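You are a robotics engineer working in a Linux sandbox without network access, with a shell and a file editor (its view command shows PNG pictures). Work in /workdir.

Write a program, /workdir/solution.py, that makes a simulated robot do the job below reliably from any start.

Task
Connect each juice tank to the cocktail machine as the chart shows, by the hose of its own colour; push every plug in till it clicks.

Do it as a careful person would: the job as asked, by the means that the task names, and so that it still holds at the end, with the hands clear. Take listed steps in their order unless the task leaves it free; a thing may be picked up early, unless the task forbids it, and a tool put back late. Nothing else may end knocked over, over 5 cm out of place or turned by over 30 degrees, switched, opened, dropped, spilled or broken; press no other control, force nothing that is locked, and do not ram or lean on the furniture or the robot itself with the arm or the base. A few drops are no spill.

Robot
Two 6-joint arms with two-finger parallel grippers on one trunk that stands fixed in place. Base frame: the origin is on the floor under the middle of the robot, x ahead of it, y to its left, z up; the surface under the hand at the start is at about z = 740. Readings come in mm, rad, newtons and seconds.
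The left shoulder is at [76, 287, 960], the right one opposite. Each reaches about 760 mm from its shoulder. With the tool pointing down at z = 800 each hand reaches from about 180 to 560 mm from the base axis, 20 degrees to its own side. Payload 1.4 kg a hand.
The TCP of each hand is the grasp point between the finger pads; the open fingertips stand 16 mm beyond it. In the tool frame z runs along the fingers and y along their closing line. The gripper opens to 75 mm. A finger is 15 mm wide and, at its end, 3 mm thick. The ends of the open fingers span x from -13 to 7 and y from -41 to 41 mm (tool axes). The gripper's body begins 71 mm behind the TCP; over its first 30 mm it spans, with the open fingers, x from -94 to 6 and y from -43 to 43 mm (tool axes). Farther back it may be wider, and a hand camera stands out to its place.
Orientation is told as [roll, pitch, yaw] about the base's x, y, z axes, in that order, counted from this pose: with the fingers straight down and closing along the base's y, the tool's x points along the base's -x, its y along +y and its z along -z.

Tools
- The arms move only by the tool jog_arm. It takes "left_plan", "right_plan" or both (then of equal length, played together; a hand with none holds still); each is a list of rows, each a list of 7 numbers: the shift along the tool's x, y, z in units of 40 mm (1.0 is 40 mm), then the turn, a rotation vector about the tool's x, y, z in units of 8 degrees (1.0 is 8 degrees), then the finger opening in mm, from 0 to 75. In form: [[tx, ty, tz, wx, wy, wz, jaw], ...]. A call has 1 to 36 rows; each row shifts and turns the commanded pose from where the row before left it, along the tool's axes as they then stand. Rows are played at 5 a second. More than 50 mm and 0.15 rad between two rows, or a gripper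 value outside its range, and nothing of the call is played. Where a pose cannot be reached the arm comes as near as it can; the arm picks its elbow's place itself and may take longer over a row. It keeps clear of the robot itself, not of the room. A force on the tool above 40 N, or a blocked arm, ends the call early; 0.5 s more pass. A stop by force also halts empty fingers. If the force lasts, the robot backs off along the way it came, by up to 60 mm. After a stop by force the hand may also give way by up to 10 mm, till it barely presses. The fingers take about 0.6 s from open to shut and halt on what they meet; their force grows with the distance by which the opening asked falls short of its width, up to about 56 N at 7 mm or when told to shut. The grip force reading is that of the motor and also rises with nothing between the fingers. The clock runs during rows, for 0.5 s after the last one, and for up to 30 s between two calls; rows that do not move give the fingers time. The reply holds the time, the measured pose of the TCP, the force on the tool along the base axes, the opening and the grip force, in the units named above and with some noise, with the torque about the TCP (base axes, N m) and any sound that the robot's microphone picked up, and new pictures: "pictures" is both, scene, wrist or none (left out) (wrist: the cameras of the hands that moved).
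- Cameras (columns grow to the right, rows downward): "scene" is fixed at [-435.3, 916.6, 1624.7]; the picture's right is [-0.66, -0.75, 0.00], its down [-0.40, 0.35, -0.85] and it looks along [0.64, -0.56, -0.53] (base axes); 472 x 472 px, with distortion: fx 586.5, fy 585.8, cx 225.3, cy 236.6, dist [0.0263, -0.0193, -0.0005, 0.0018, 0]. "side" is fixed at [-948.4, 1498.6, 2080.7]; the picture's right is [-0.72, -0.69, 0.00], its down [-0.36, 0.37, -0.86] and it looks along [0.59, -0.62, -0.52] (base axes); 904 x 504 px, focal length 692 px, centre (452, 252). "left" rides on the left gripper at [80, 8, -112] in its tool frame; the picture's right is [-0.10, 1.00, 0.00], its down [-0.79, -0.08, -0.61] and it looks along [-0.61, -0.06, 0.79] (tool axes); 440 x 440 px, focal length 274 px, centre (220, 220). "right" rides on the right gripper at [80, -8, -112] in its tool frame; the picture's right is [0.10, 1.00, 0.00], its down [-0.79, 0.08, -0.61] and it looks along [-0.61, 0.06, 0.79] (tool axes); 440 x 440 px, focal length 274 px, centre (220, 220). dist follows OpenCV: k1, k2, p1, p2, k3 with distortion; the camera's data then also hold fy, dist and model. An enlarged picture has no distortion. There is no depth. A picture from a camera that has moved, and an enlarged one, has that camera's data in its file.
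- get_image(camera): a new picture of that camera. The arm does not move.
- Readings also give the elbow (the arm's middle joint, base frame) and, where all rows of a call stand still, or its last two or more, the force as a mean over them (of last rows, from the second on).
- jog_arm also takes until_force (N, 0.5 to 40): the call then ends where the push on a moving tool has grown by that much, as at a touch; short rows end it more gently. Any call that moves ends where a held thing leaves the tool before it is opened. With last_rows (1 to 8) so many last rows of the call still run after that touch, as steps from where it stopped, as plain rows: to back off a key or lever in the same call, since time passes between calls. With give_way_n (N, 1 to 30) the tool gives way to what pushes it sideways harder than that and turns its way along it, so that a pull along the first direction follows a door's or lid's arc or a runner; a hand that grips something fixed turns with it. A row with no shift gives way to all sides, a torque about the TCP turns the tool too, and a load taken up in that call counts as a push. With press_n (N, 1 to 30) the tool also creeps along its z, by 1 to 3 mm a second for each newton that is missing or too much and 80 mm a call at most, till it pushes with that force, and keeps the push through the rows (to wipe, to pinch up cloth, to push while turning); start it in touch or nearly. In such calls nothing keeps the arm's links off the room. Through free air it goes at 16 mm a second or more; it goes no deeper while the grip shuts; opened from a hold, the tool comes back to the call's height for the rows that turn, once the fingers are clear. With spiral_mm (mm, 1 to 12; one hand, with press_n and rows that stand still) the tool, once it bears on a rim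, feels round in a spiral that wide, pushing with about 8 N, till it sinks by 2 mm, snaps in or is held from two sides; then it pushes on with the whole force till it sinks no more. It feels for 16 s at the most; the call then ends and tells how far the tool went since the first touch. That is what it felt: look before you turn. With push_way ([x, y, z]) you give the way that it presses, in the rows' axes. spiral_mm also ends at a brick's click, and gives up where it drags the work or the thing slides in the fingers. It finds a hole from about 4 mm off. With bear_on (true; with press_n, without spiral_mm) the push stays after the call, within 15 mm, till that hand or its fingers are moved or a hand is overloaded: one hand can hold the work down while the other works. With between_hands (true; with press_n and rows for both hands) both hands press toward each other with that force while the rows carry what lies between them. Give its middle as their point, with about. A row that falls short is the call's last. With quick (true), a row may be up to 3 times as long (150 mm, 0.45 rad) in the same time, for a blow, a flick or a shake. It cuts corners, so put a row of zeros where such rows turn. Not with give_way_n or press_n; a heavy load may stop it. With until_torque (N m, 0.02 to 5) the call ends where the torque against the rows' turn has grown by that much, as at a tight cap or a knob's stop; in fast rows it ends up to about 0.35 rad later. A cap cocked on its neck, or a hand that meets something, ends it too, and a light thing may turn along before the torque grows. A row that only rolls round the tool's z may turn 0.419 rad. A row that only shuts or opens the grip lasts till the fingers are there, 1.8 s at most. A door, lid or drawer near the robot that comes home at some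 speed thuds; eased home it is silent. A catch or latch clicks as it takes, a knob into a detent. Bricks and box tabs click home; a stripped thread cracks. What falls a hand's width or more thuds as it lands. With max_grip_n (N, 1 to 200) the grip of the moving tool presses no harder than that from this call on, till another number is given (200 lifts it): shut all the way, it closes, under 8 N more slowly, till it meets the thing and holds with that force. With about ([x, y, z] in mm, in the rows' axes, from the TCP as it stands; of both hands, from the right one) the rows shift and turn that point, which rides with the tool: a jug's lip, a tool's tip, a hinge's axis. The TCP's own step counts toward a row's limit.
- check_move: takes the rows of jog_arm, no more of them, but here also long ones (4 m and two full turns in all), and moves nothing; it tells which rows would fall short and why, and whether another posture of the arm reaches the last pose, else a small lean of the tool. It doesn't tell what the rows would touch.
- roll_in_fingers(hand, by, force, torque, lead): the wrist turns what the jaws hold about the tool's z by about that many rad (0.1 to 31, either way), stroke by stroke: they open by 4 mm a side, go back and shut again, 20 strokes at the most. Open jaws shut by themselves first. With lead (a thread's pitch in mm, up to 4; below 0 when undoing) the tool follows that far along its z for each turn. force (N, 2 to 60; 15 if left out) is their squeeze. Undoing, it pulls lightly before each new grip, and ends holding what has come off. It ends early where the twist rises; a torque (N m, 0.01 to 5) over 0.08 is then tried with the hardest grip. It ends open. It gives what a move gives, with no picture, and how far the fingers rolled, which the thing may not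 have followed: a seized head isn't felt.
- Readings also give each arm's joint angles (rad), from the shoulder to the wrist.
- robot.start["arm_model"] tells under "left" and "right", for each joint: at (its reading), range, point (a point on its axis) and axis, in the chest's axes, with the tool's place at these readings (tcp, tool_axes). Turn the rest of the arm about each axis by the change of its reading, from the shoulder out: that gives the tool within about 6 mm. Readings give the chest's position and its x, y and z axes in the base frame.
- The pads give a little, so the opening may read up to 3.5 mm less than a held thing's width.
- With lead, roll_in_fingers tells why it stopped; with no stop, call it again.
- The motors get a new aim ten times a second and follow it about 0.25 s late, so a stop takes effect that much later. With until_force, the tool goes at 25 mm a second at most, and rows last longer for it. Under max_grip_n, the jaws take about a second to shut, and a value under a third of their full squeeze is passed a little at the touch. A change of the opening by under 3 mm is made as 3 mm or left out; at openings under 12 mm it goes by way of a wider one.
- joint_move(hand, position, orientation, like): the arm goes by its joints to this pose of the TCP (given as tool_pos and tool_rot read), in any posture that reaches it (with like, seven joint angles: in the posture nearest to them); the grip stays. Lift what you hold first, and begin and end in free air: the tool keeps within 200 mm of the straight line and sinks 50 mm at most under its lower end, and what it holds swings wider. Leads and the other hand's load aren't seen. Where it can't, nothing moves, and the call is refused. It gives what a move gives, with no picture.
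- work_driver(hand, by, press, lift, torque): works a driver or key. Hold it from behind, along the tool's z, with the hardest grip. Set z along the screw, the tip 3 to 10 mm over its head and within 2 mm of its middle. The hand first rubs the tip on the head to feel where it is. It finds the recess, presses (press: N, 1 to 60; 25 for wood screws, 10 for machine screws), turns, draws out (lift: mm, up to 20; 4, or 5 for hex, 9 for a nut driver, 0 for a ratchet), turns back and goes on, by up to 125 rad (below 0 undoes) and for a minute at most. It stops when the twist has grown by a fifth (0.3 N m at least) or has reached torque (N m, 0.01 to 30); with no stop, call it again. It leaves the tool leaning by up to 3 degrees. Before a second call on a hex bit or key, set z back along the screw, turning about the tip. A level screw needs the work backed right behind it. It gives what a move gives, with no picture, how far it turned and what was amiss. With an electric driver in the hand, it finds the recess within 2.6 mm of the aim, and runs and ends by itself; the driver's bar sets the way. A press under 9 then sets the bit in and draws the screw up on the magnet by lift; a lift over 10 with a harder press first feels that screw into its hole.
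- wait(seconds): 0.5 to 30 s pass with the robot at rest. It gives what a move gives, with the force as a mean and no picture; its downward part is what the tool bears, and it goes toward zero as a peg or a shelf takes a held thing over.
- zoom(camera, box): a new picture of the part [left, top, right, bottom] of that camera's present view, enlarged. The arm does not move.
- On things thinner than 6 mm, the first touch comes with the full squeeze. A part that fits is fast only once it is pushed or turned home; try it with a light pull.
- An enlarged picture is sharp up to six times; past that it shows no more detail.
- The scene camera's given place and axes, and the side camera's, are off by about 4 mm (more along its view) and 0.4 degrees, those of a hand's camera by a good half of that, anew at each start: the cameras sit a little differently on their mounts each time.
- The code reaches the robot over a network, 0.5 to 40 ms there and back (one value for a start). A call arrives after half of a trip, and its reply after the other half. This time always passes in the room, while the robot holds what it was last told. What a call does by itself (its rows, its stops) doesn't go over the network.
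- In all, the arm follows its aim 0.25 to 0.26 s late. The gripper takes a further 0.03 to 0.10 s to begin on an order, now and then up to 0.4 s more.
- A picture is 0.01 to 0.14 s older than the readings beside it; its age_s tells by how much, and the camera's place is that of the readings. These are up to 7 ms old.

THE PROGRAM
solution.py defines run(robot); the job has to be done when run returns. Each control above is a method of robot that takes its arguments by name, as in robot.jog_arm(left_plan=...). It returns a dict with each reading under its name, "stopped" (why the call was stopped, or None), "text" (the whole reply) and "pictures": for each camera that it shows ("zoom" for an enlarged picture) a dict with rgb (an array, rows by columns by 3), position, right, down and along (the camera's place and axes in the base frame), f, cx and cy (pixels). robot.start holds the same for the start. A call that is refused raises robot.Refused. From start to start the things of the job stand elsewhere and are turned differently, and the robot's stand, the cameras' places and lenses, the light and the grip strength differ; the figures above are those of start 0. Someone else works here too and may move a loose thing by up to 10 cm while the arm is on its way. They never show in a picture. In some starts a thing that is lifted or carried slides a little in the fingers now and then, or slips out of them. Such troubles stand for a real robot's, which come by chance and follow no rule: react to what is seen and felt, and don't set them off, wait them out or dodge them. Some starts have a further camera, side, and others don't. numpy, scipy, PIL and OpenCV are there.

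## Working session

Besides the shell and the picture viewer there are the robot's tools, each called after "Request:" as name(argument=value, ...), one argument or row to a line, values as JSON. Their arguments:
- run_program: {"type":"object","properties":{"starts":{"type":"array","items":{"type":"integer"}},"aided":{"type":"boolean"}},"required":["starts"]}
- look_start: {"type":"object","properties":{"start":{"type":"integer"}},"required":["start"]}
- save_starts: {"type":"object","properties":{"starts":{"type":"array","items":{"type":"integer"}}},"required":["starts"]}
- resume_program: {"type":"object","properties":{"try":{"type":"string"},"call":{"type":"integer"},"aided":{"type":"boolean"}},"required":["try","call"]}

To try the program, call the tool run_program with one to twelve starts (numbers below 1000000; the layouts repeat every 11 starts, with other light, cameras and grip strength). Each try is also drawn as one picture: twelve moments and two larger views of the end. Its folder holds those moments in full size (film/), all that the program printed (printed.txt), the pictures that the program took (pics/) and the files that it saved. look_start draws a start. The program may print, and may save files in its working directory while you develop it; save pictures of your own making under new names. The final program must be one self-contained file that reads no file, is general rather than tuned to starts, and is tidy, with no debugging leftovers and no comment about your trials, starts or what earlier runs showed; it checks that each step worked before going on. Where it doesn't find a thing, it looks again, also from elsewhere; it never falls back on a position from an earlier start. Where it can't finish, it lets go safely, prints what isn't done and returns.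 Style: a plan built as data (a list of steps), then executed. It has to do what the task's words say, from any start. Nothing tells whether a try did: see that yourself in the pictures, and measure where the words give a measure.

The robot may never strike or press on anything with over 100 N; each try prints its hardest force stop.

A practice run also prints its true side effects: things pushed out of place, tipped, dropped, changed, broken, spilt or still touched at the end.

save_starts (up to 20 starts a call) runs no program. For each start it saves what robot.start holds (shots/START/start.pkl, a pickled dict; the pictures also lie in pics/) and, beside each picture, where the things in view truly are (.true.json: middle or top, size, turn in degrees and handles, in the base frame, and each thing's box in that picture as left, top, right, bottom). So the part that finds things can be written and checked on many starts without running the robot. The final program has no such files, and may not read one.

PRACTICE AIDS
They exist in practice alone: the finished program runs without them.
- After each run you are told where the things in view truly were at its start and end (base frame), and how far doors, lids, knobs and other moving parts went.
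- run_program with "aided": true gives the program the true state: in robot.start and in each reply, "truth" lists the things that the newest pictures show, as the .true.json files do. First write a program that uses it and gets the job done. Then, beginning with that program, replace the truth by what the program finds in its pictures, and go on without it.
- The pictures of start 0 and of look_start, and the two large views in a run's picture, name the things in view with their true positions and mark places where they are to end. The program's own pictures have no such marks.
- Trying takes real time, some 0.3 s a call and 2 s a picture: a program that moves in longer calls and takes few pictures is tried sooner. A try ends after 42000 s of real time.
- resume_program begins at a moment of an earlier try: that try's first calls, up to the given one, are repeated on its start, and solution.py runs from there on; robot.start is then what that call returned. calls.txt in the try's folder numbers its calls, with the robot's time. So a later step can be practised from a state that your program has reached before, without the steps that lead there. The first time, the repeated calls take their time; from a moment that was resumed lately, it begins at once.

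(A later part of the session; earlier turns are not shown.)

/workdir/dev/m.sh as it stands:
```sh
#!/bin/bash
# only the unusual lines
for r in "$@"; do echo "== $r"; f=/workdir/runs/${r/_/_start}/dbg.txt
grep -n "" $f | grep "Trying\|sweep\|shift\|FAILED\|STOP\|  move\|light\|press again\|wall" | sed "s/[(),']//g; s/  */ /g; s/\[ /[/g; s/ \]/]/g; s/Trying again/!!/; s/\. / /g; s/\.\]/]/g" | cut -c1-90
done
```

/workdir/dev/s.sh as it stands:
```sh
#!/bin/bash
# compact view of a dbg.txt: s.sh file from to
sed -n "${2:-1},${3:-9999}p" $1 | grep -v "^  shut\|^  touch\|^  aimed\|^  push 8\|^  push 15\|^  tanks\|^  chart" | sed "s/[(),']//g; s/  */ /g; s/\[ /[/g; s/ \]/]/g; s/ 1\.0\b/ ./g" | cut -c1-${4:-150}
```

Request:
run_program(
  starts=[110,111,112,113,114,115,116,117,118,119,120],
)

```text
start 110: the program ran to its end; ended at 1354 s after 1044 calls; force stops 1, the hardest at 40 N; side effects: none; picture: runs/026_start110/film.png
truly, at the start (base frame, mm): green hose middle [289.0, 388.0, 744.0]; green hose plug middle [406.0, 392.0, 748.0], turned -103.0 degrees; green hose plug middle [393.0, 334.0, 748.0], turned -103.0 degrees; red hose middle [295.0, 146.0, 746.0]; red hose plug middle [394.0, 209.0, 748.0], turned -72.0 degrees; red hose plug middle [412.0, 150.0, 748.0], turned -74.0 degrees; orange hose middle [296.0, 66.0, 746.0]; orange hose plug middle [410.0, 44.0, 749.0], turned -115.0 degrees; orange hose plug middle [389.0, -6.0, 748.0], turned -114.0 degrees; yellow hose middle [275.0, -219.0, 751.0]; yellow hose plug middle [389.0, -182.0, 750.0], turned -55.0 degrees; yellow hose plug middle [343.0, -117.0, 748.0], turned -49.0 degrees; blue hose middle [262.0, -259.0, 744.0]; blue hose plug middle [378.0, -278.0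, 748.0], turned -84.0 degrees; blue hose plug middle [372.0, -223.0, 749.0], turned -86.0 degrees; purple hose middle [258.0, -395.0, 744.0]
truly, at the end (base frame, mm): green hose middle [370.0, 213.0, 767.0]; green hose plug middle [476.0, 323.0, 780.0], turned -91.0 degrees; green hose plug middle [466.0, 87.0, 780.0], turned -94.0 degrees; red hose middle [368.0, 125.0, 765.0]; red hose plug middle [473.0, 243.0, 780.0], turned -91.0 degrees; red hose plug middle [463.0, -3.0, 780.0], turned -94.0 degrees; orange hose middle [361.0, 60.0, 763.0]; orange hose plug middle [469.0, 163.0, 780.0], turned -91.0 degrees; orange hose plug middle [461.0, -49.0, 780.0], turned -93.0 degrees; yellow hose middle [360.0, -81.0, 765.0]; yellow hose plug middle [454.0, -216.0, 780.0], turned -94.0 degrees; yellow hose plug middle [464.0, 41.0, 780.0], turned -91.0 degrees; blue hose middle [348.0, -189.0, 762.0]; blue hose plug middle [450.0, -296.0, 780.0], turned -93.0 degrees; blue hose plug middle [459.0, -94.0, 780.0], turned -91.0 degrees; purple hose middle [350.0, -252.0, 764.0]

start 111: the program ran to its end; ended at 1293 s after 981 calls; force stops 0; side effects: none; picture: runs/026_start111/film.png
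truly, at the start (base frame, mm): green hose middle [253.0, 306.0, 744.0]; green hose plug middle [368.0, 330.0, 748.0], turned -93.0 degrees; green hose plug middle [365.0, 271.0, 748.0], turned -93.0 degrees; red hose middle [281.0, 180.0, 746.0]; red hose plug middle [389.0, 204.0, 748.0], turned -92.0 degrees; red hose plug middle [395.0, 183.0, 749.0], turned -76.0 degrees; orange hose middle [304.0, 89.0, 744.0]; orange hose plug middle [419.0, 105.0, 748.0], turned -97.0 degrees; orange hose plug middle [415.0, 48.0, 748.0], turned -96.0 degrees; yellow hose middle [329.0, 33.0, 751.0]; yellow hose plug middle [428.0, -20.0, 749.0], turned 53.0 degrees; yellow hose plug middle [428.0, 10.0, 750.0], turned 88.0 degrees; blue hose middle [269.0, -161.0, 744.0]; blue hose plug middle [373.0, -221.0, 748.0], turned -106.0 degrees; blue hose plug middle [380.0, -168.0, 748.0], turned -111.0 degrees; purple hose middle [281.0, -337.0, 744.0]
truly, at the end (base frame, mm): green hose middle [385.0, 226.0, 764.0]; green hose plug middle [492.0, 337.0, 780.0], turned -91.0 degrees; green hose plug middle [481.0, 101.0, 780.0], turned -94.0 degrees; red hose middle [383.0, 139.0, 764.0]; red hose plug middle [488.0, 257.0, 780.0], turned -91.0 degrees; red hose plug middle [476.0, 11.0, 780.0], turned -94.0 degrees; orange hose middle [375.0, 76.0, 761.0]; orange hose plug middle [484.0, 177.0, 780.0], turned -92.0 degrees; orange hose plug middle [474.0, -34.0, 780.0], turned -93.0 degrees; yellow hose middle [374.0, -70.0, 767.0]; yellow hose plug middle [478.0, 55.0, 780.0], turned 89.0 degrees; yellow hose plug middle [466.0, -201.0, 780.0], turned 86.0 degrees; blue hose middle [360.0, -174.0, 763.0]; blue hose plug middle [462.0, -282.0, 780.0], turned -93.0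 degrees; blue hose plug middle [472.0, -80.0, 780.0], turned -92.0 degrees; purple hose middle [361.0, -237.0, 766.0]

start 112: the program ran to its end; ended at 1064 s after 851 calls; force stops 0; side effects: none; picture: runs/026_start112/film.png
truly, at the start (base frame, mm): green hose middle [250.0, 377.0, 747.0]; green hose plug middle [349.0, 350.0, 751.0], turned 85.0 degrees; green hose plug middle [340.0, 314.0, 749.0], turned 47.0 degrees; red hose middle [282.0, 221.0, 744.0]; red hose plug middle [391.0, 261.0, 748.0], turned -86.0 degrees; red hose plug middle [398.0, 201.0, 748.0], turned -84.0 degrees; orange hose middle [290.0, 88.0, 744.0]; orange hose plug middle [407.0, 84.0, 748.0], turned -107.0 degrees; orange hose plug middle [390.0, 27.0, 748.0], turned -107.0 degrees; yellow hose middle [258.0, -47.0, 744.0]; yellow hose plug middle [370.0, -81.0, 748.0], turned -93.0 degrees; yellow hose plug middle [373.0, -22.0, 748.0], turned -93.0 degrees; blue hose middle [268.0, -178.0, 744.0]; blue hose plug middle [367.0, -242.0, 748.0], turned -108.0 degrees; blue hose plug middle [385.0, -185.0, 748.0], turned -108.0 degrees; purple hose middle [291.0, -418.0, 744.0]
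truly, at the end (base frame, mm): green hose middle [358.0, 248.0, 770.0]; green hose plug middle [462.0, 129.0, 780.0], turned 90.0 degrees; green hose plug middle [457.0, 366.0, 780.0], turned 93.0 degrees; red hose middle [362.0, 162.0, 766.0]; red hose plug middle [459.0, 286.0, 780.0], turned -87.0 degrees; red hose plug middle [464.0, 39.0, 780.0], turned -90.0 degrees; orange hose middle [359.0, 96.0, 763.0]; orange hose plug middle [461.0, 206.0, 780.0], turned -88.0 degrees; orange hose plug middle [466.0, -6.0, 780.0], turned -89.0 degrees; yellow hose middle [369.0, -48.0, 768.0]; yellow hose plug middle [470.0, -174.0, 780.0], turned -89.0 degrees; yellow hose plug middle [464.0, 83.0, 780.0], turned -87.0 degrees; blue hose middle [363.0, -153.0, 765.0]; blue hose plug middle [472.0, -254.0, 780.0], turned -89.0 degrees; blue hose plug middle [467.0, -52.0, 780.0], turned -88.0 degrees; purple hose middle [369.0, -216.0, 766.0]

start 113: the program ran to its end; ended at 1040 s after 824 calls; force stops 0; side effects: none; picture: runs/026_start113/film.png
truly, at the start (base frame, mm): green hose middle [297.0, 370.0, 744.0]; green hose plug middle [403.0, 420.0, 748.0], turned -79.0 degrees; green hose plug middle [414.0, 361.0, 748.0], turned -79.0 degrees; red hose middle [277.0, 157.0, 744.0]; red hose plug middle [375.0, 221.0, 748.0], turned -72.0 degrees; red hose plug middle [394.0, 164.0, 748.0], turned -72.0 degrees; orange hose middle [301.0, 19.0, 744.0]; orange hose plug middle [397.0, 87.0, 748.0], turned -70.0 degrees; orange hose plug middle [418.0, 31.0, 748.0], turned -70.0 degrees; yellow hose middle [281.0, -97.0, 744.0]; yellow hose plug middle [398.0, -104.0, 748.0], turned -79.0 degrees; yellow hose plug middle [387.0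, -45.0, 748.0], turned -79.0 degrees; blue hose middle [280.0, -238.0, 746.0]; blue hose plug middle [371.0, -165.0, 749.0], turned -37.0 degrees; blue hose plug middle [333.0, -138.0, 748.0], turned -43.0 degrees; purple hose middle [284.0, -281.0, 746.0]
truly, at the end (base frame, mm): green hose middle [359.0, 258.0, 766.0]; green hose plug middle [459.0, 374.0, 780.0], turned -88.0 degrees; green hose plug middle [461.0, 137.0, 780.0], turned -91.0 degrees; red hose middle [362.0, 171.0, 764.0]; red hose plug middle [460.0, 294.0, 780.0], turned -88.0 degrees; red hose plug middle [462.0, 47.0, 780.0], turned -91.0 degrees; orange hose middle [357.0, 106.0, 762.0]; orange hose plug middle [460.0, 214.0, 780.0], turned -88.0 degrees; orange hose plug middle [463.0, 2.0, 780.0], turned -90.0 degrees; yellow hose middle [364.0, -37.0, 765.0]; yellow hose plug middle [464.0, -165.0, 780.0], turned -90.0 degrees; yellow hose plug middle [462.0, 91.0, 780.0], turned -88.0 degrees; blue hose middle [358.0, -145.0, 763.0]; blue hose plug middle [466.0, -246.0, 780.0], turned -90.0 degrees; blue hose plug middle [463.0, -44.0, 780.0], turned -89.0 degrees; purple hose middle [362.0, -207.0, 765.0]

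start 114: the program ran to its end; ended at 1101 s after 860 calls; force stops 0; side effects: none; picture: runs/026_start114/film.png
truly, at the start (base frame, mm): green hose middle [276.0, 410.0, 744.0]; green hose plug middle [393.0, 403.0, 748.0], turned -108.0 degrees; green hose plug middle [375.0, 346.0, 748.0], turned -108.0 degrees; red hose middle [276.0, 170.0, 744.0]; red hose plug middle [381.0, 222.0, 748.0], turned -78.0 degrees; red hose plug middle [393.0, 164.0, 748.0], turned -78.0 degrees; orange hose middle [238.0, 43.0, 744.0]; orange hose plug middle [350.0, 80.0, 748.0], turned -87.0 degrees; orange hose plug middle [353.0, 20.0, 748.0], turned -87.0 degrees; yellow hose middle [285.0, -116.0, 751.0]; yellow hose plug middle [393.0, -79.0, 749.0], turned -58.0 degrees; yellow hose plug middle [375.0, -44.0, 749.0], turned -65.0 degrees; blue hose middle [295.0, -150.0, 756.0]; blue hose plug middle [414.0, -183.0, 749.0], turned -94.0 degrees; blue hose plug middle [402.0, -115.0, 750.0], turned -90.0 degrees; purple hose middle [292.0, -212.0, 749.0]
truly, at the end (base frame, mm): green hose middle [349.0, 259.0, 767.0]; green hose plug middle [446.0, 377.0, 780.0], turned -87.0 degrees; green hose plug middle [454.0, 141.0, 780.0], turned -89.0 degrees; red hose middle [354.0, 172.0, 765.0]; red hose plug middle [449.0, 297.0, 780.0], turned -86.0 degrees; red hose plug middle [458.0, 51.0, 780.0], turned -89.0 degrees; orange hose middle [351.0, 106.0, 763.0]; orange hose plug middle [452.0, 217.0, 780.0], turned -87.0 degrees; orange hose plug middle [459.0, 5.0, 780.0], turned -89.0 degrees; yellow hose middle [362.0, -36.0, 766.0]; yellow hose plug middle [465.0, -162.0, 780.0], turned -89.0 degrees; yellow hose plug middle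 [456.0, 95.0, 780.0], turned -87.0 degrees; blue hose middle [358.0, -143.0, 763.0]; blue hose plug middle [468.0, -242.0, 780.0], turned -89.0 degrees; blue hose plug middle [461.0, -40.0, 780.0], turned -88.0 degrees; purple hose middle [364.0, -206.0, 766.0]

start 115: the program ran to its end; ended at 1250 s after 955 calls; force stops 0; side effects: none; picture: runs/026_start115/film.png
truly, at the start (base frame, mm): green hose middle [288.0, 341.0, 744.0]; green hose plug middle [400.0, 376.0, 748.0], turned -87.0 degrees; green hose plug middle [402.0, 316.0, 748.0], turned -87.0 degrees; red hose middle [302.0, 219.0, 746.0]; red hose plug middle [413.0, 269.0, 748.0], turned -78.0 degrees; red hose plug middle [413.0, 216.0, 749.0], turned -75.0 degrees; orange hose middle [298.0, 127.0, 746.0]; orange hose plug middle [412.0, 119.0, 748.0], turned -108.0 degrees; orange hose plug middle [402.0, 74.0, 748.0], turned -104.0 degrees; yellow hose middle [260.0, -11.0, 744.0]; yellow hose plug middle [357.0, -78.0, 748.0], turned -110.0 degrees; yellow hose plug middle [377.0, -21.0, 748.0], turned -110.0 degrees; blue hose middle [298.0, -201.0, 744.0]; blue hose plug middle [403.0, -252.0, 748.0], turned -101.0 degrees; blue hose plug middle [415.0, -193.0, 748.0], turned -101.0 degrees; purple hose middle [254.0, -324.0, 744.0]
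truly, at the end (base frame, mm): green hose middle [368.0, 203.0, 765.0]; green hose plug middle [476.0, 312.0, 780.0], turned -92.0 degrees; green hose plug middle [462.0, 76.0, 780.0], turned -95.0 degrees; red hose middle [365.0, 117.0, 764.0]; red hose plug middle [471.0, 232.0, 780.0], turned -92.0 degrees; red hose plug middle [457.0, -14.0, 780.0], turned -95.0 degrees; orange hose middle [356.0, 52.0, 761.0]; orange hose plug middle [466.0, 153.0, 780.0], turned -92.0 degrees; orange hose plug middle [454.0, -59.0, 780.0], turned -94.0 degrees; yellow hose middle [354.0, -93.0, 766.0]; yellow hose plug middle [444.0, -226.0, 780.0], turned -94.0 degrees; yellow hose plug middle [459.0, 30.0, 780.0], turned -92.0 degrees; blue hose middle [339.0, -198.0, 764.0]; blue hose plug middle [440.0, -306.0, 780.0], turned -94.0 degrees; blue hose plug middle [452.0, -104.0, 780.0], turned -93.0 degrees; purple hose middle [339.0, -261.0, 766.0]

start 116: the program ran to its end; ended at 1328 s after 1014 calls; force stops 0; side effects: none; picture: runs/026_start116/film.png
truly, at the start (base frame, mm): green hose middle [303.0, 379.0, 744.0]; green hose plug middle [421.0, 383.0, 748.0], turned -103.0 degrees; green hose plug middle [408.0, 325.0, 748.0], turned -103.0 degrees; red hose middle [312.0, 216.0, 744.0]; red hose plug middle [418.0, 265.0, 748.0], turned -80.0 degrees; red hose plug middle [429.0, 207.0, 748.0], turned -80.0 degrees; orange hose middle [291.0, 37.0, 744.0]; orange hose plug middle [400.0, 90.0, 748.0], turned -78.0 degrees; orange hose plug middle [404.0, 31.0, 748.0], turned -76.0 degrees; yellow hose middle [337.0, -89.0, 752.0]; yellow hose plug middle [415.0, 5.0, 749.0], turned -23.0 degrees; yellow hose plug middle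 [322.0, 36.0, 749.0], turned -9.0 degrees; blue hose middle [265.0, -127.0, 744.0]; blue hose plug middle [377.0, -171.0, 748.0], turned -98.0 degrees; blue hose plug middle [378.0, -111.0, 748.0], turned -98.0 degrees; purple hose middle [254.0, -334.0, 744.0]
truly, at the end (base frame, mm): green hose middle [361.0, 241.0, 766.0]; green hose plug middle [462.0, 355.0, 780.0], turned -89.0 degrees; green hose plug middle [462.0, 119.0, 780.0], turned -92.0 degrees; red hose middle [362.0, 153.0, 765.0]; red hose plug middle [462.0, 275.0, 780.0], turned -89.0 degrees; red hose plug middle [462.0, 29.0, 780.0], turned -92.0 degrees; orange hose middle [357.0, 89.0, 763.0]; orange hose plug middle [462.0, 195.0, 780.0], turned -89.0 degrees; orange hose plug middle [462.0, -16.0, 780.0], turned -91.0 degrees; yellow hose middle [363.0, -56.0, 767.0]; yellow hose plug middle [461.0, -184.0, 780.0], turned -91.0 degrees; yellow hose plug middle [462.0, 73.0, 780.0], turned -89.0 degrees; blue hose middle [354.0, -161.0, 764.0]; blue hose plug middle [461.0, -264.0, 780.0], turned -91.0 degrees; blue hose plug middle [462.0, -62.0, 780.0], turned -90.0 degrees; purple hose middle [358.0, -224.0, 765.0]

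start 117: the program ran to its end; ended at 1052 s after 832 calls; force stops 0; side effects: none; picture: runs/026_start117/film.png
truly, at the start (base frame, mm): green hose middle [243.0, 422.0, 744.0]; green hose plug middle [349.0, 373.0, 748.0], turned -129.0 degrees; green hose plug middle [312.0, 328.0, 748.0], turned -129.0 degrees; red hose middle [327.0, 254.0, 744.0]; red hose plug middle [443.0, 272.0, 748.0], turned -96.0 degrees; red hose plug middle [437.0, 213.0, 748.0], turned -96.0 degrees; orange hose middle [256.0, 79.0, 744.0]; orange hose plug middle [362.0, 131.0, 748.0], turned -79.0 degrees; orange hose plug middle [373.0, 73.0, 748.0], turned -79.0 degrees; yellow hose middle [313.0, -108.0, 744.0]; yellow hose plug middle [436.0, -106.0, 748.0], turned -60.0 degrees; yellow hose plug middle [406.0, -54.0, 748.0], turned -60.0 degrees; blue hose middle [251.0, -202.0, 744.0]; blue hose plug middle [364.0, -236.0, 749.0], turned -92.0 degrees; blue hose plug middle [364.0, -169.0, 748.0], turned -88.0 degrees; purple hose middle [282.0, -260.0, 746.0]
truly, at the end (base frame, mm): green hose middle [373.0, 250.0, 765.0]; green hose plug middle [474.0, 366.0, 780.0], turned -88.0 degrees; green hose plug middle [476.0, 130.0, 780.0], turned -91.0 degrees; red hose middle [377.0, 163.0, 763.0]; red hose plug middle [475.0, 286.0, 780.0], turned -88.0 degrees; red hose plug middle [477.0, 40.0, 780.0], turned -91.0 degrees; orange hose middle [373.0, 98.0, 761.0]; orange hose plug middle [476.0, 206.0, 780.0], turned -88.0 degrees; orange hose plug middle [478.0, -5.0, 780.0], turned -90.0 degrees; yellow hose middle [379.0, -38.0, 767.0]; yellow hose plug middle [479.0, -173.0, 780.0], turned -90.0 degrees; yellow hose plug middle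 [477.0, 84.0, 780.0], turned -88.0 degrees; blue hose middle [372.0, -151.0, 765.0]; blue hose plug middle [480.0, -253.0, 780.0], turned -90.0 degrees; blue hose plug middle [478.0, -51.0, 780.0], turned -89.0 degrees; purple hose middle [377.0, -214.0, 766.0]

start 118: the program ran to its end; ended at 1123 s after 877 calls; force stops 0; side effects: none; picture: runs/026_start118/film.png
truly, at the start (base frame, mm): green hose middle [268.0, 338.0, 744.0]; green hose plug middle [365.0, 404.0, 748.0], turned -71.0 degrees; green hose plug middle [385.0, 347.0, 748.0], turned -71.0 degrees; red hose middle [309.0, 217.0, 747.0]; red hose plug middle [415.0, 252.0, 749.0], turned 116.0 degrees; red hose plug middle [408.0, 208.0, 751.0], turned 75.0 degrees; orange hose middle [274.0, 100.0, 744.0]; orange hose plug middle [391.0, 98.0, 748.0], turned -106.0 degrees; orange hose plug middle [375.0, 41.0, 748.0], turned -106.0 degrees; yellow hose middle [270.0, -71.0, 744.0]; yellow hose plug middle [385.0, -92.0, 748.0], turned -85.0 degrees; yellow hose plug middle [381.0, -33.0, 748.0], turned -86.0 degrees; blue hose middle [239.0, -248.0, 744.0]; blue hose plug middle [356.0, -257.0, 748.0], turned -80.0 degrees; blue hose plug middle [345.0, -198.0, 748.0], turned -80.0 degrees; purple hose middle [315.0, -260.0, 746.0]
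truly, at the end (base frame, mm): green hose middle [341.0, 232.0, 765.0]; green hose plug middle [436.0, 353.0, 780.0], turned -86.0 degrees; green hose plug middle [448.0, 117.0, 780.0], turned -88.0 degrees; red hose middle [348.0, 146.0, 766.0]; red hose plug middle [453.0, 27.0, 780.0], turned 92.0 degrees; red hose plug middle [439.0, 273.0, 780.0], turned 94.0 degrees; orange hose middle [346.0, 80.0, 761.0]; orange hose plug middle [444.0, 193.0, 780.0], turned -86.0 degrees; orange hose plug middle [456.0, -18.0, 780.0], turned -88.0 degrees; yellow hose middle [359.0, -61.0, 769.0]; yellow hose plug middle [464.0, -186.0, 780.0], turned -88.0 degrees; yellow hose plug middle [451.0, 71.0, 780.0], turned -86.0 degrees; blue hose middle [356.0, -169.0, 765.0]; blue hose plug middle [468.0, -266.0, 780.0], turned -87.0 degrees; blue hose plug middle [458.0, -64.0, 780.0], turned -87.0 degrees; purple hose middle [364.0, -237.0, 766.0]

start 119: the program ran to its end; ended at 1039 s after 823 calls; force stops 0; side effects: none; picture: runs/026_start119/film.png
truly, at the start (base frame, mm): green hose middle [297.0, 311.0, 744.0]; green hose plug middle [396.0, 375.0, 748.0], turned -71.0 degrees; green hose plug middle [414.0, 318.0, 748.0], turned -73.0 degrees; red hose middle [305.0, 216.0, 747.0]; red hose plug middle [413.0, 192.0, 748.0], turned -117.0 degrees; red hose plug middle [408.0, 171.0, 748.0], turned -100.0 degrees; orange hose middle [253.0, 73.0, 744.0]; orange hose plug middle [370.0, 83.0, 748.0], turned -100.0 degrees; orange hose plug middle [360.0, 24.0, 748.0], turned -100.0 degrees; yellow hose middle [252.0, -139.0, 746.0]; yellow hose plug middle [363.0, -151.0, 749.0], turned -81.0 degrees; yellow hose plug middle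 [365.0, -106.0, 748.0], turned -88.0 degrees; blue hose middle [278.0, -180.0, 744.0]; blue hose plug middle [367.0, -253.0, 748.0], turned -112.0 degrees; blue hose plug middle [396.0, -200.0, 748.0], turned -115.0 degrees; purple hose middle [277.0, -448.0, 744.0]
truly, at the end (base frame, mm): green hose middle [358.0, 204.0, 766.0]; green hose plug middle [464.0, 313.0, 780.0], turned -91.0 degrees; green hose plug middle [453.0, 77.0, 780.0], turned -94.0 degrees; red hose middle [356.0, 116.0, 765.0]; red hose plug middle [461.0, 233.0, 780.0], turned -91.0 degrees; red hose plug middle [449.0, -13.0, 780.0], turned -94.0 degrees; orange hose middle [348.0, 51.0, 762.0]; orange hose plug middle [457.0, 153.0, 780.0], turned -91.0 degrees; orange hose plug middle [447.0, -58.0, 780.0], turned -93.0 degrees; yellow hose middle [347.0, -93.0, 767.0]; yellow hose plug middle [440.0, -226.0, 780.0], turned -93.0 degrees; yellow hose plug middle [451.0, 31.0, 780.0], turned -91.0 degrees; blue hose middle [334.0, -198.0, 765.0]; blue hose plug middle [436.0, -306.0, 780.0], turned -93.0 degrees; blue hose plug middle [445.0, -104.0, 780.0], turned -92.0 degrees; purple hose middle [335.0, -260.0, 766.0]

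start 120: the program ran to its end; ended at 1129 s after 879 calls; force stops 1, the hardest at 40 N; side effects: none; picture: runs/026_start120/film.png
truly, at the start (base frame, mm): green hose middle [300.0, 393.0, 744.0]; green hose plug middle [416.0, 376.0, 748.0], turned -113.0 degrees; green hose plug middle [392.0, 321.0, 748.0], turned -113.0 degrees; red hose middle [305.0, 185.0, 744.0]; red hose plug middle [395.0, 261.0, 748.0], turned -65.0 degrees; red hose plug middle [421.0, 206.0, 748.0], turned -66.0 degrees; orange hose middle [322.0, 67.0, 747.0]; orange hose plug middle [429.0, 106.0, 748.0], turned 117.0 degrees; orange hose plug middle [419.0, 58.0, 751.0], turned 75.0 degrees; yellow hose middle [295.0, -136.0, 744.0]; yellow hose plug middle [402.0, -98.0, 748.0], turned -56.0 degrees; yellow hose plug middle [382.0, -55.0, 748.0], turned -60.0 degrees; blue hose middle [292.0, -243.0, 749.0]; blue hose plug middle [411.0, -237.0, 749.0], turned -73.0 degrees; blue hose plug middle [397.0, -189.0, 748.0], turned -78.0 degrees; purple hose middle [237.0, -279.0, 744.0]
truly, at the end (base frame, mm): green hose middle [375.0, 245.0, 767.0]; green hose plug middle [478.0, 359.0, 780.0], turned -89.0 degrees; green hose plug middle [475.0, 122.0, 780.0], turned -92.0 degrees; red hose middle [376.0, 158.0, 765.0]; red hose plug middle [477.0, 279.0, 780.0], turned -90.0 degrees; red hose plug middle [474.0, 32.0, 780.0], turned -92.0 degrees; orange hose middle [371.0, 93.0, 765.0]; orange hose plug middle [473.0, -13.0, 780.0], turned 89.0 degrees; orange hose plug middle [476.0, 199.0, 780.0], turned 90.0 degrees; yellow hose middle [374.0, -49.0, 768.0]; yellow hose plug middle [471.0, -180.0, 780.0], turned -92.0 degrees;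 yellow hose plug middle [475.0, 76.0, 780.0], turned -90.0 degrees; blue hose middle [362.0, -158.0, 765.0]; blue hose plug middle [470.0, -261.0, 780.0], turned -91.0 degrees; blue hose plug middle [473.0, -59.0, 780.0], turned -90.0 degrees; purple hose middle [367.0, -219.0, 768.0]
```

```bash
cd /workdir; cp -r src tmp/src_v7; dev/m.sh 026_{110..120} | grep -v "  *move\|shift\|blocked" | cut -c1-100; for s in $(seq 110 120); do f=runs/026_start$s/dbg.txt; echo "$s moves $(grep -c '  move' $f) shifts $(grep -c '  shift' $f) blocked $(grep -c 'blocked' $f) final gaps: $(grep '  gap' $f | tail -12 | sed 's/.*\[ *\([-0-9.]*\) .*\] [0-9.]* \(.\).*/\1\2/' | tr '\n' ' ')"; done
```

```text
== 026_110
283: sweep blue [-76 -205] -20
301: light n861 [-82 -267.5 17.1] p30 F [0 0 2] o 15.9
307: light n870 [-80.3 -267.3 16.1] p38 F [-0 1 3] o 15.9
313: light n879 [-81.3 -268.5 15.8] p38 F [0 0 3] o 15.9
319: light n888 [-90.3 -271 15.5] p52 F [-1 1 5] o 15.9
325:!!: the blue plug doesnt find its socket.
341: light n937 [-79.6 -266.4 18.8] p16 F [0 0 2] o 16.2
346: STOP stopped in row 14 right hand: the force on the tool passed its limit at 40 N the
349:!!: the right arm was stopped on its way.
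357: light n968 [-82.7 -268.4 19.6] p31 F [0 0 2] o 15.9
406:wall 2969
== 026_111
171: light n490 [-78 269.1 20.2] p19 F [1 -1 1] o 16.1
177: light n499 [-80.5 267.5 15.7] p31 F [-0 -0 2] o 16.1
183: light n508 [-82.2 268.5 18.2] p32 F [-0 -1 2] o 16.3
189: light n517 [-81.7 268.7 16.6] p34 F [0 -0 2] o 16.3
195:!!: the red plug doesnt find its socket.
321: sweep blue [-67 -194] -30
377:wall 2776
== 026_112
261: sweep blue [-69 -191] -35
315:wall 2379
== 026_113
255: sweep blue [-75 -201] -25
309:wall 2287
== 026_114
272: sweep blue [-77 -197] -30
326:wall 2368
== 026_115
313: sweep blue [-67 -192] -35
366:wall 2609
== 026_116
326: sweep blue [-74 -195] -30
329: sweep blue [-78 -205] -20
381:wall 2856
== 026_117
136: light n395 [-78 268.6 19.6] p33 F [0 -1 2] o 15.8
264: sweep blue [-74 -195] -30
317:wall 2375
== 026_118
169: light n460 [-80.8 268.8 16.7] p33 F [-1 -1 3] o 16.0
287: sweep blue [-74 -196] -30
341:wall 2427
== 026_119
246: sweep blue [-71 -193] -30
249: sweep blue [-76 -206] -20
302:wall 2323
== 026_120
155: light n447 [-73.2 268 18.6] p19 F [0 -1 1] o 16.2
161: light n456 [-80.1 269 17.5] p35 F [-0 -0 2] o 16.2
170: STOP stopped in row 4 left hand: the force on the tool passed its limit at 40 N the r
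293: light n801 [-81.2 -269 19.1] p30 F [0 0 1] o 15.9
343:wall 2525
110 moves 5 shifts 8 blocked 2 final gaps: 0.1T -0.6T -0.24T -0.27T -0.31T -0.24T -0.28T -0.18T -0.37T 0.07T -0.29T -0.09T 
111 moves 7 shifts 8 blocked 1 final gaps: -0.05T 0.15T -0.47T -0.88T -0.28T -0.06T -0.18T -0.2T -0.12T 0.02T -0.82T -0.23T 
112 moves 4 shifts 4 blocked 2 final gaps: 0.4T 0.27T -0.27T -0.2T -0.14T -0.01T -0.92T -0.01T -1.2T 0.23T -0.19T -0.13T 
113 moves 4 shifts 4 blocked 1 final gaps: 0.07T 0.2T -1.42T -0.23T -0.13T -0.17T -0.28T -0.18T -0.41T 0.13T -0.08T -0.1T 
114 moves 5 shifts 6 blocked 1 final gaps: -0.02T 0.15T -0.41T -0.15T -0.13T -0.08T -0.09T -0.08T -0.34T 0.2T -0.23T -0.3T 
115 moves 9 shifts 10 blocked 1 final gaps: 0.16T 0.16T -0.35T -0.24T -0.11T -0.06T -0.18T -0.08T -0.19T 0.1T -0.32T -0.14T 
116 moves 9 shifts 10 blocked 1 final gaps: -0.14T -0.05T -0.95T -0.27T -0.16T -0.1T -0.08T -0.2T -0.4T 0.16T -0.25T -0.1T 
117 moves 3 shifts 4 blocked 1 final gaps: 0.2T 0.05T -0.44T -0.01T -0.07T -0.1T 0.02T -0.16T -0.98T 0.09T -0.1T -0.71T 
118 moves 6 shifts 7 blocked 0 final gaps: 0.08T 0.17T -0.37T -0.06T -0.07T -0.11T -0.09T -0.04T -0.19T 0.11T -0.99T -0.17T 
119 moves 2 shifts 3 blocked 0 final gaps: -1.3T 0.17T -0.65T -0.2T -0.29T -0.16T -0.17T -0.09T -0.21T 0.12T -0.3T -0.19T 
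120 moves 5 shifts 6 blocked 2 final gaps: 0.02T -0.03T -0.12T -0.19T -0.21T -0.64T -0.13T -0.11T -0.14T 0.14T 0.08T 0.05T 
```

View /workdir/runs/026_start110/film.png

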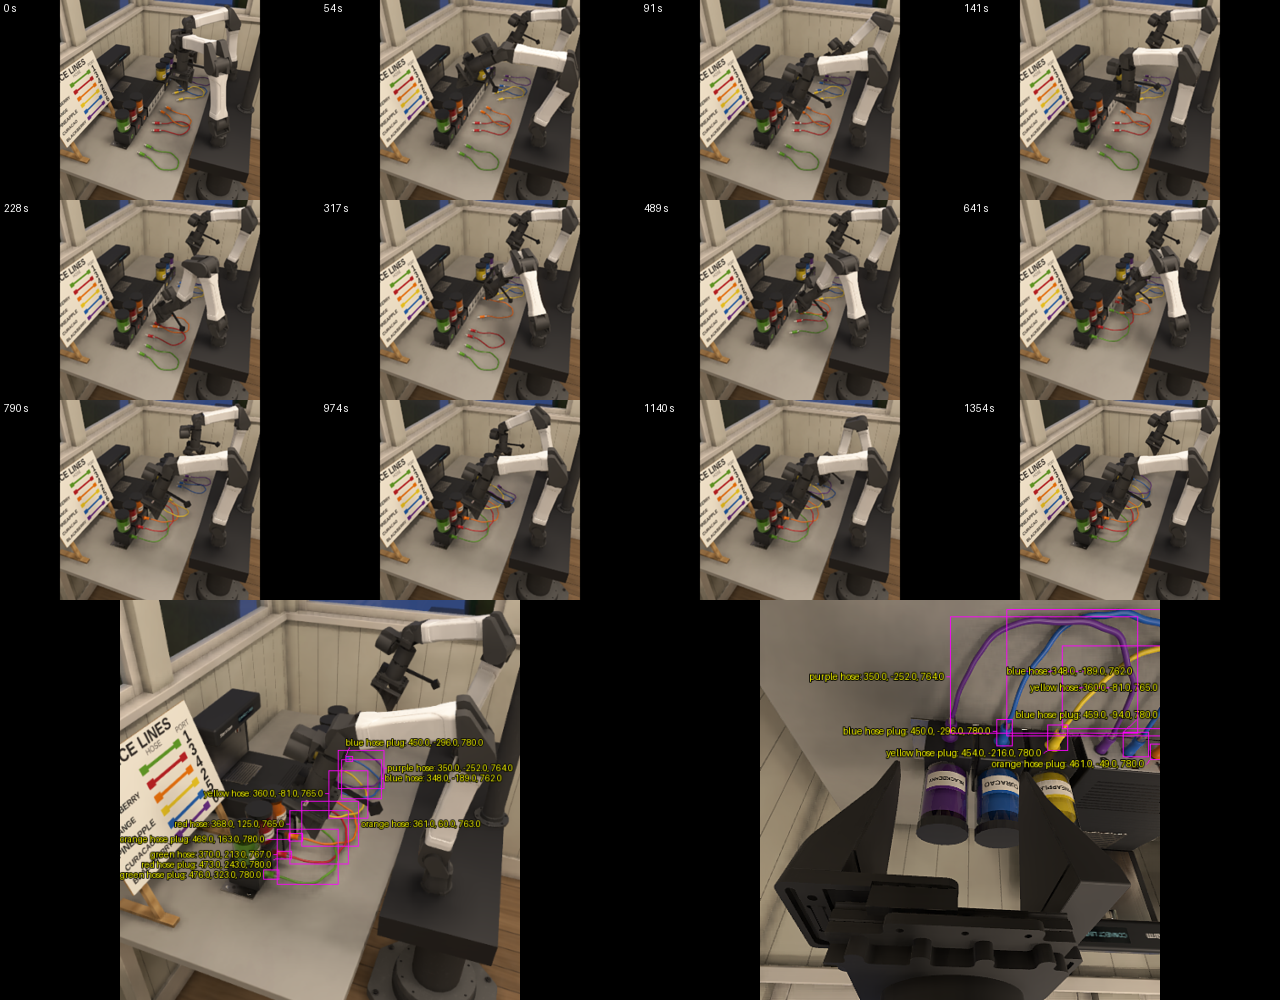

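```bash
cd /workdir && dev/s.sh runs/026_start110/dbg.txt 281 366 120 | grep -v "light\|firm"; echo; dev/s.sh runs/026_start111/dbg.txt 162 206 120 | grep -v "light\|firm"; echo;  dev/s.sh runs/026_start120/dbg.txt 146 173 120 | grep -v "light\|firm"
```

```text
 scan -270 True [b -76 -205 -39 .]
 scan -205 True [b -76 -205 -38 .]
 sweep blue [-76. -205.] -20
 scan -270 True [b -68 -219 -43 .]
 scan -219 True [b -68 -219 -42 .]
 shift blue [-68. -219.] -42 to [-80. -224.]
 hover [-67.63 -218.49 8.95] -43 1 0.91 True -2.0 46.0 0.0 -0.0 27.0 0.0 16.0
 down n836 [-73. -211. 20.5] p46 F [-0. 1. 4.] o 27.3 [2.8 -0.1 4.2]
 down n837 [-73.3 -210.9 18.1] p47 F [-1. 0. 6.] o 27.3 [2.6 0. 1.7]
 down n838 [-74.8 -211.1 15.9] p47 F [-0. -0. 5.] o 27.3 [1.1 -0.2 -0.4]
 lifted n840 [-75.6 -213.4 34.1] p47 F [-0. -0. -2.] o 15.6
 laid n841 [-93.8 -223.9 16.8] p45 F [0. 0. 2.] o 15.6
 scan -270 True [b -84 -229 -47 .]
 scan -229 True [b -84 -229 -46 .]
 hover [-84.2 -228.96 8.71] -46 1 . True -2.0 32.0 0.0 -0.0 27.0 0.0 4.0
 down n857 [-93.8 -223.4 16.6] p31 F [-0. 1. 3.] o 26.4 [-3.6 -0.8 -1.3]
 lifted n859 [-91.8 -222.5 34.7] p31 F [-0. 0. -2.] o 15.3
 laid n860 [-82. -267.9 17.] p30 F [0. 0. 2.] o 15.3
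 turned n862 [-80.3 -268.2 14.9] p49 F [-3. 0. 10.] o 15.9
 lifted n864 [-79.6 -268.5 35.] p49 F [0. 0. -3.] o 15.6
 held [-1.08 0.15 4.01 -9.24 0.3] 0.8 True [-2.12 -4.11 37.71]
 laid n869 [-80.4 -268. 15.8] p38 F [-0. 0. 4.] o 15.3
 turned n871 [-80.6 -267. 15.] p48 F [-3. 1. 9.] o 15.9
 lifted n873 [-80.5 -267.5 36.1] p48 F [0. 0. -3.] o 15.6
 held [-1.08 0.11 4.02 -9.31 0.14] 0.73 True [-2.12 -4.11 37.64]
 laid n878 [-81.5 -268.4 15.9] p37 F [0. 1. 3.] o 15.6
 turned n880 [-81.1 -268. 15.1] p48 F [-4. 0. 10.] o 15.9
 lifted n882 [-80.6 -268.7 34.4] p48 F [0. 0. -3.] o 15.6
 held [0.09 1.17 -0.62 6.16 -0.48] 0.53 True [-2.59 -0.05 53.19]
 laid n887 [-90.8 -271. 15.6] p52 F [-1. 1. 4.] o 15.6
 turned n889 [-71.6 -268.4 16.2] p49 F [-1. -1. -1.] o 15.9
 lifted n891 [-70.3 -268.4 35.2] p49 F [1. -0. -3.] o 15.6
 lifted n892 [-70.8 -268.8 39.2] p49 F [0. -0. -3.] o 15.6
 laid n893 [-95. -230.1 17.2] p45 F [0. 0. 2.] o 15.6
Trying again: the blue plug doesnt find its socket.
 scan -270 True [b -84 -235 -46 .]
 scan -235 True [b -84 -235 -46 .]
 shift blue [-84. -235.] -46 to [-80. -230.]
 hover [-83.68 -235.07 8.91] -46 1 0.91 True -2.0 46.0 0.0 -0.0 27.0 0.0 5.0
 down n915 [-92.1 -228.9 17.] p46 F [-0. 1. 2.] o 27.3 [-0.7 -1.8 0.5]
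 lifted n917 [-90.3 -228.6 35.1] p45 F [-0. -0. -2.] o 15.3
 laid n918 [-94.4 -229.1 17.4] p44 F [0. 1. 2.] o 15.3
 scan -270 True [b -83 -232 -45 .]
 scan -232 True [b -83 -232 -44 .]
 hover [-83.07 -231.76 8.55] -45 2 . True -2.0 18.0 0.0 -0.0 27.0 0.0 5.0
 down n933 [-89.2 -226.9 17.3] p18 F [-0. 1. 2.] o 27.3 [-1.8 0.6 -0.8]
 lifted n935 [-89.8 -226.6 35.7] p17 F [-0. 0. -2.] o 15.6
 laid n936 [-79.5 -266.9 18.5] p16 F [0. 0. 2.] o 15.6
 turned n938 [-80.3 -267.8 15.6] p49 F [-4. 0. 10.] o 16.2
 lifted n940 [-77.6 -267.5 35.7] p49 F [0. -0. -3.] o 15.6
 held [-1.12 0.35 4.58 -8.98 0.29] 0.8 True [-2.15 -4.69 37.98]
 STOP stopped in row 14 right hand: the force on the tool passed its limit at 40 N the readings are from after the stop;
 lifted n947 [-82.7 -268.3 39.] p37 F [-0. 0. -3.] o 15.6
 laid n948 [-95.8 -231.8 18.2] p45 F [1. 0. 2.] o 15.6
Trying again: the right arm was stopped on its way.
 scan -270 True [b -84 -237 -47 .]
 scan -237 True [b -84 -237 -46 .]
 hover [-83.54 -236.76 8.91] -46 1 . True -2.0 32.0 0.0 -0.0 27.0 0.0 6.0
 down n964 [-92.1 -230.2 17.8] p32 F [0. 1. 2.] o 27.6 [-2.5 0.2 -0.]
 lifted n966 [-93.5 -230.9 36.] p31 F [0. -0. -2.] o 15.3
 laid n967 [-83.7 -268.9 19.7] p31 F [0. 0. 2.] o 15.3
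 turned n969 [-80.2 -269.1 15.4] p48 F [-4. 0. 10.] o 15.9
 lifted n971 [-77.8 -269.8 36.5] p49 F [1. 0. -3.] o 15.3
 held [-0.22 0.16 3.45 -6.89 0.23] 0.73 True [-2.72 -3.53 40.07]
 eased n984 [-27.1 -269.5 47.] p40 F [-3. 0. 2.] o 15.6 [11.4 0.8 1.2]
 scan -270 True []

STEP connect [red 1] call 471
 scan 270 True [r -82 156 40 . o -60 80 28 .]
 scan 156 True [r -82 157 40 . o -60 80 28 .]
 hover [-81.44 156.77 8.37] 40 1 . True -2.0 18.0 0.0 -0.0 27.0 0.0 5.0
 down n485 [-78.3 148.9 24.6] p19 F [-1. 0. 2.] o 27.1 [8.3 -4. 6.6]
 down n486 [-84.9 151.5 16.8] p19 F [1. 0. 2.] o 27.1 [1.6 -1.5 -1.2]
 lifted n488 [-88.6 153.6 32.5] p19 F [0. 1. -2.] o 15.4
 laid n489 [-78.1 269.3 20.3] p19 F [0. -1. 1.] o 15.4
 turned n491 [-80.1 267.2 18.8] p48 F [-0. 0. 3.] o 16.1
 lifted n493 [-79.4 266.9 33.8] p48 F [1. 0. -3.] o 15.6
 held [0.21 -0.16 3.86 -16.26 -0.5] 0.6 True [-3.79 -3.31 30.66]
 laid n498 [-81.6 267.8 15.6] p30 F [-0. -0. 3.] o 15.6
 turned n500 [-81.2 267.4 15.1] p48 F [-1. -0. 7.] o 16.3
 lifted n502 [-81.4 267.7 34.2] p48 F [1. -0. -3.] o 15.6
 held [-0.44 -0.35 3.75 -15.15 0.48] 0.67 True [-3.06 -3.44 31.77]
 laid n507 [-82. 268.5 19.] p32 F [0. -1. 2.] o 15.6
 turned n509 [-81.6 267.1 15.1] p48 F [-2. 1. 7.] o 16.3
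 lifted n511 [-81.7 266.5 34.7] p48 F [1. 0. -2.] o 15.6
 held [-2.06 -0.26 4.06 -13.68 0.22] 0.73 True [-1.48 -4.21 33.25]
 laid n516 [-81.7 268.5 16.8] p34 F [1. -0. 2.] o 15.6
 turned n518 [-79.9 267.7 15.3] p48 F [-2. 0. 8.] o 16.3
 lifted n520 [-80.4 267.9 35.1] p48 F [1. -0. -3.] o 15.6
 lifted n521 [-80.5 267.7 38.2] p48 F [1. 0. -2.] o 15.6
 laid n522 [-93.2 175.8 20.1] p46 F [0. -0. 2.] o 15.6
Trying again: the red plug doesnt find its socket.
 scan 270 True [r -85 180 40 . o -60 80 28 .]
 scan 180 True [r -85 181 40 . o -60 80 28 .]
 hover [-84.94 180.41 8.8] 40 0 0.88 True -2.0 46.0 0.0 -0.0 27.0 0.0 0.0
 down n538 [-90.6 170.4 18.9] p46 F [-1. 1. 2.] o 27.5 [3.1 -3. 2.5]
 down n539 [-87.9 168.4 19.5] p47 F [1. 0. 2.] o 27.5 [5.9 -5.1 3.2]
 down n540 [-92.2 172.8 16.1] p48 F [-1. -2. 5.] o 27.5 [1.7 -0.6 -0.1]
 lifted n542 [-98.7 177.1 32.2] p47 F [-0. 0. -3.] o 15.4
 held [0.01 -0. 0.65 -0.11 -0.07] 0.73 True [-1.57 -1.46 47.04]

STEP connect [red 1] call 428
 scan 270 True [r -83 155 39 . o -64 82 30 0.9]
 scan 155 True [r -83 156 40 . o -64 82 31 .]
 hover [-82.28 156.17 8.42] 39 1 . True -2.0 18.0 0.0 -0.0 27.0 0.0 5.0
 down n442 [-81.8 148.1 22.1] p19 F [0. 1. 2.] o 27.3 [5.6 -4.3 4.1]
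 down n443 [-81.2 148.8 18.] p19 F [1. -0. 3.] o 27.3 [6.3 -3.6 0.]
 lifted n445 [-82.6 148.9 34.5] p19 F [0. 0. -2.] o 16.1
 laid n446 [-73.8 268. 18.4] p18 F [0. -1. 1.] o 16.1
 turned n448 [-78.8 267.5 18.7] p48 F [1. 0. 3.] o 16.3
 lifted n450 [-80.2 267.9 33.6] p48 F [0. -0. -3.] o 16.1
 held [-1.32 -0.14 2.41 -12.15 -0.76] 0.67 True [-1.74 -2.48 34.79]
 laid n455 [-80.3 269.2 17.5] p35 F [0. -1. 2.] o 16.1
 turned n457 [-83. 268.2 15.8] p48 F [-6. -0. 12.] o 16.2
 lifted n459 [-81.5 267.9 35.8] p48 F [1. -0. -3.] o 16.1
 held [-0.9 -0.46 2.03 -8.5 -0.17] 0.8 True [-1.94 -2.15 38.45]
 push 26 n474 [-18.4 272. 50.2] p40 F [-26. 0. 1.] o 15.9 [19.3 1.3 4.1] 
 STOP stopped in row 4 left hand: the force on the tool passed its limit at 40 N the readings are from after the stop; t
 push 36 n476 [-22.9 270.6 47.] p39 F [-1. -0. 0.] o 15.8 [14.6 -0.3 0.3] 
 STOP stopped in row 10 left hand: the arm was blocked; the commanded pose is now the measured one stopped in row 10 lef
 push 42 n478 [-20.7 270.5 46.3] p41 F [2. -1. -3.] o 15.8 [17.1 -0.4 1.] snap
```

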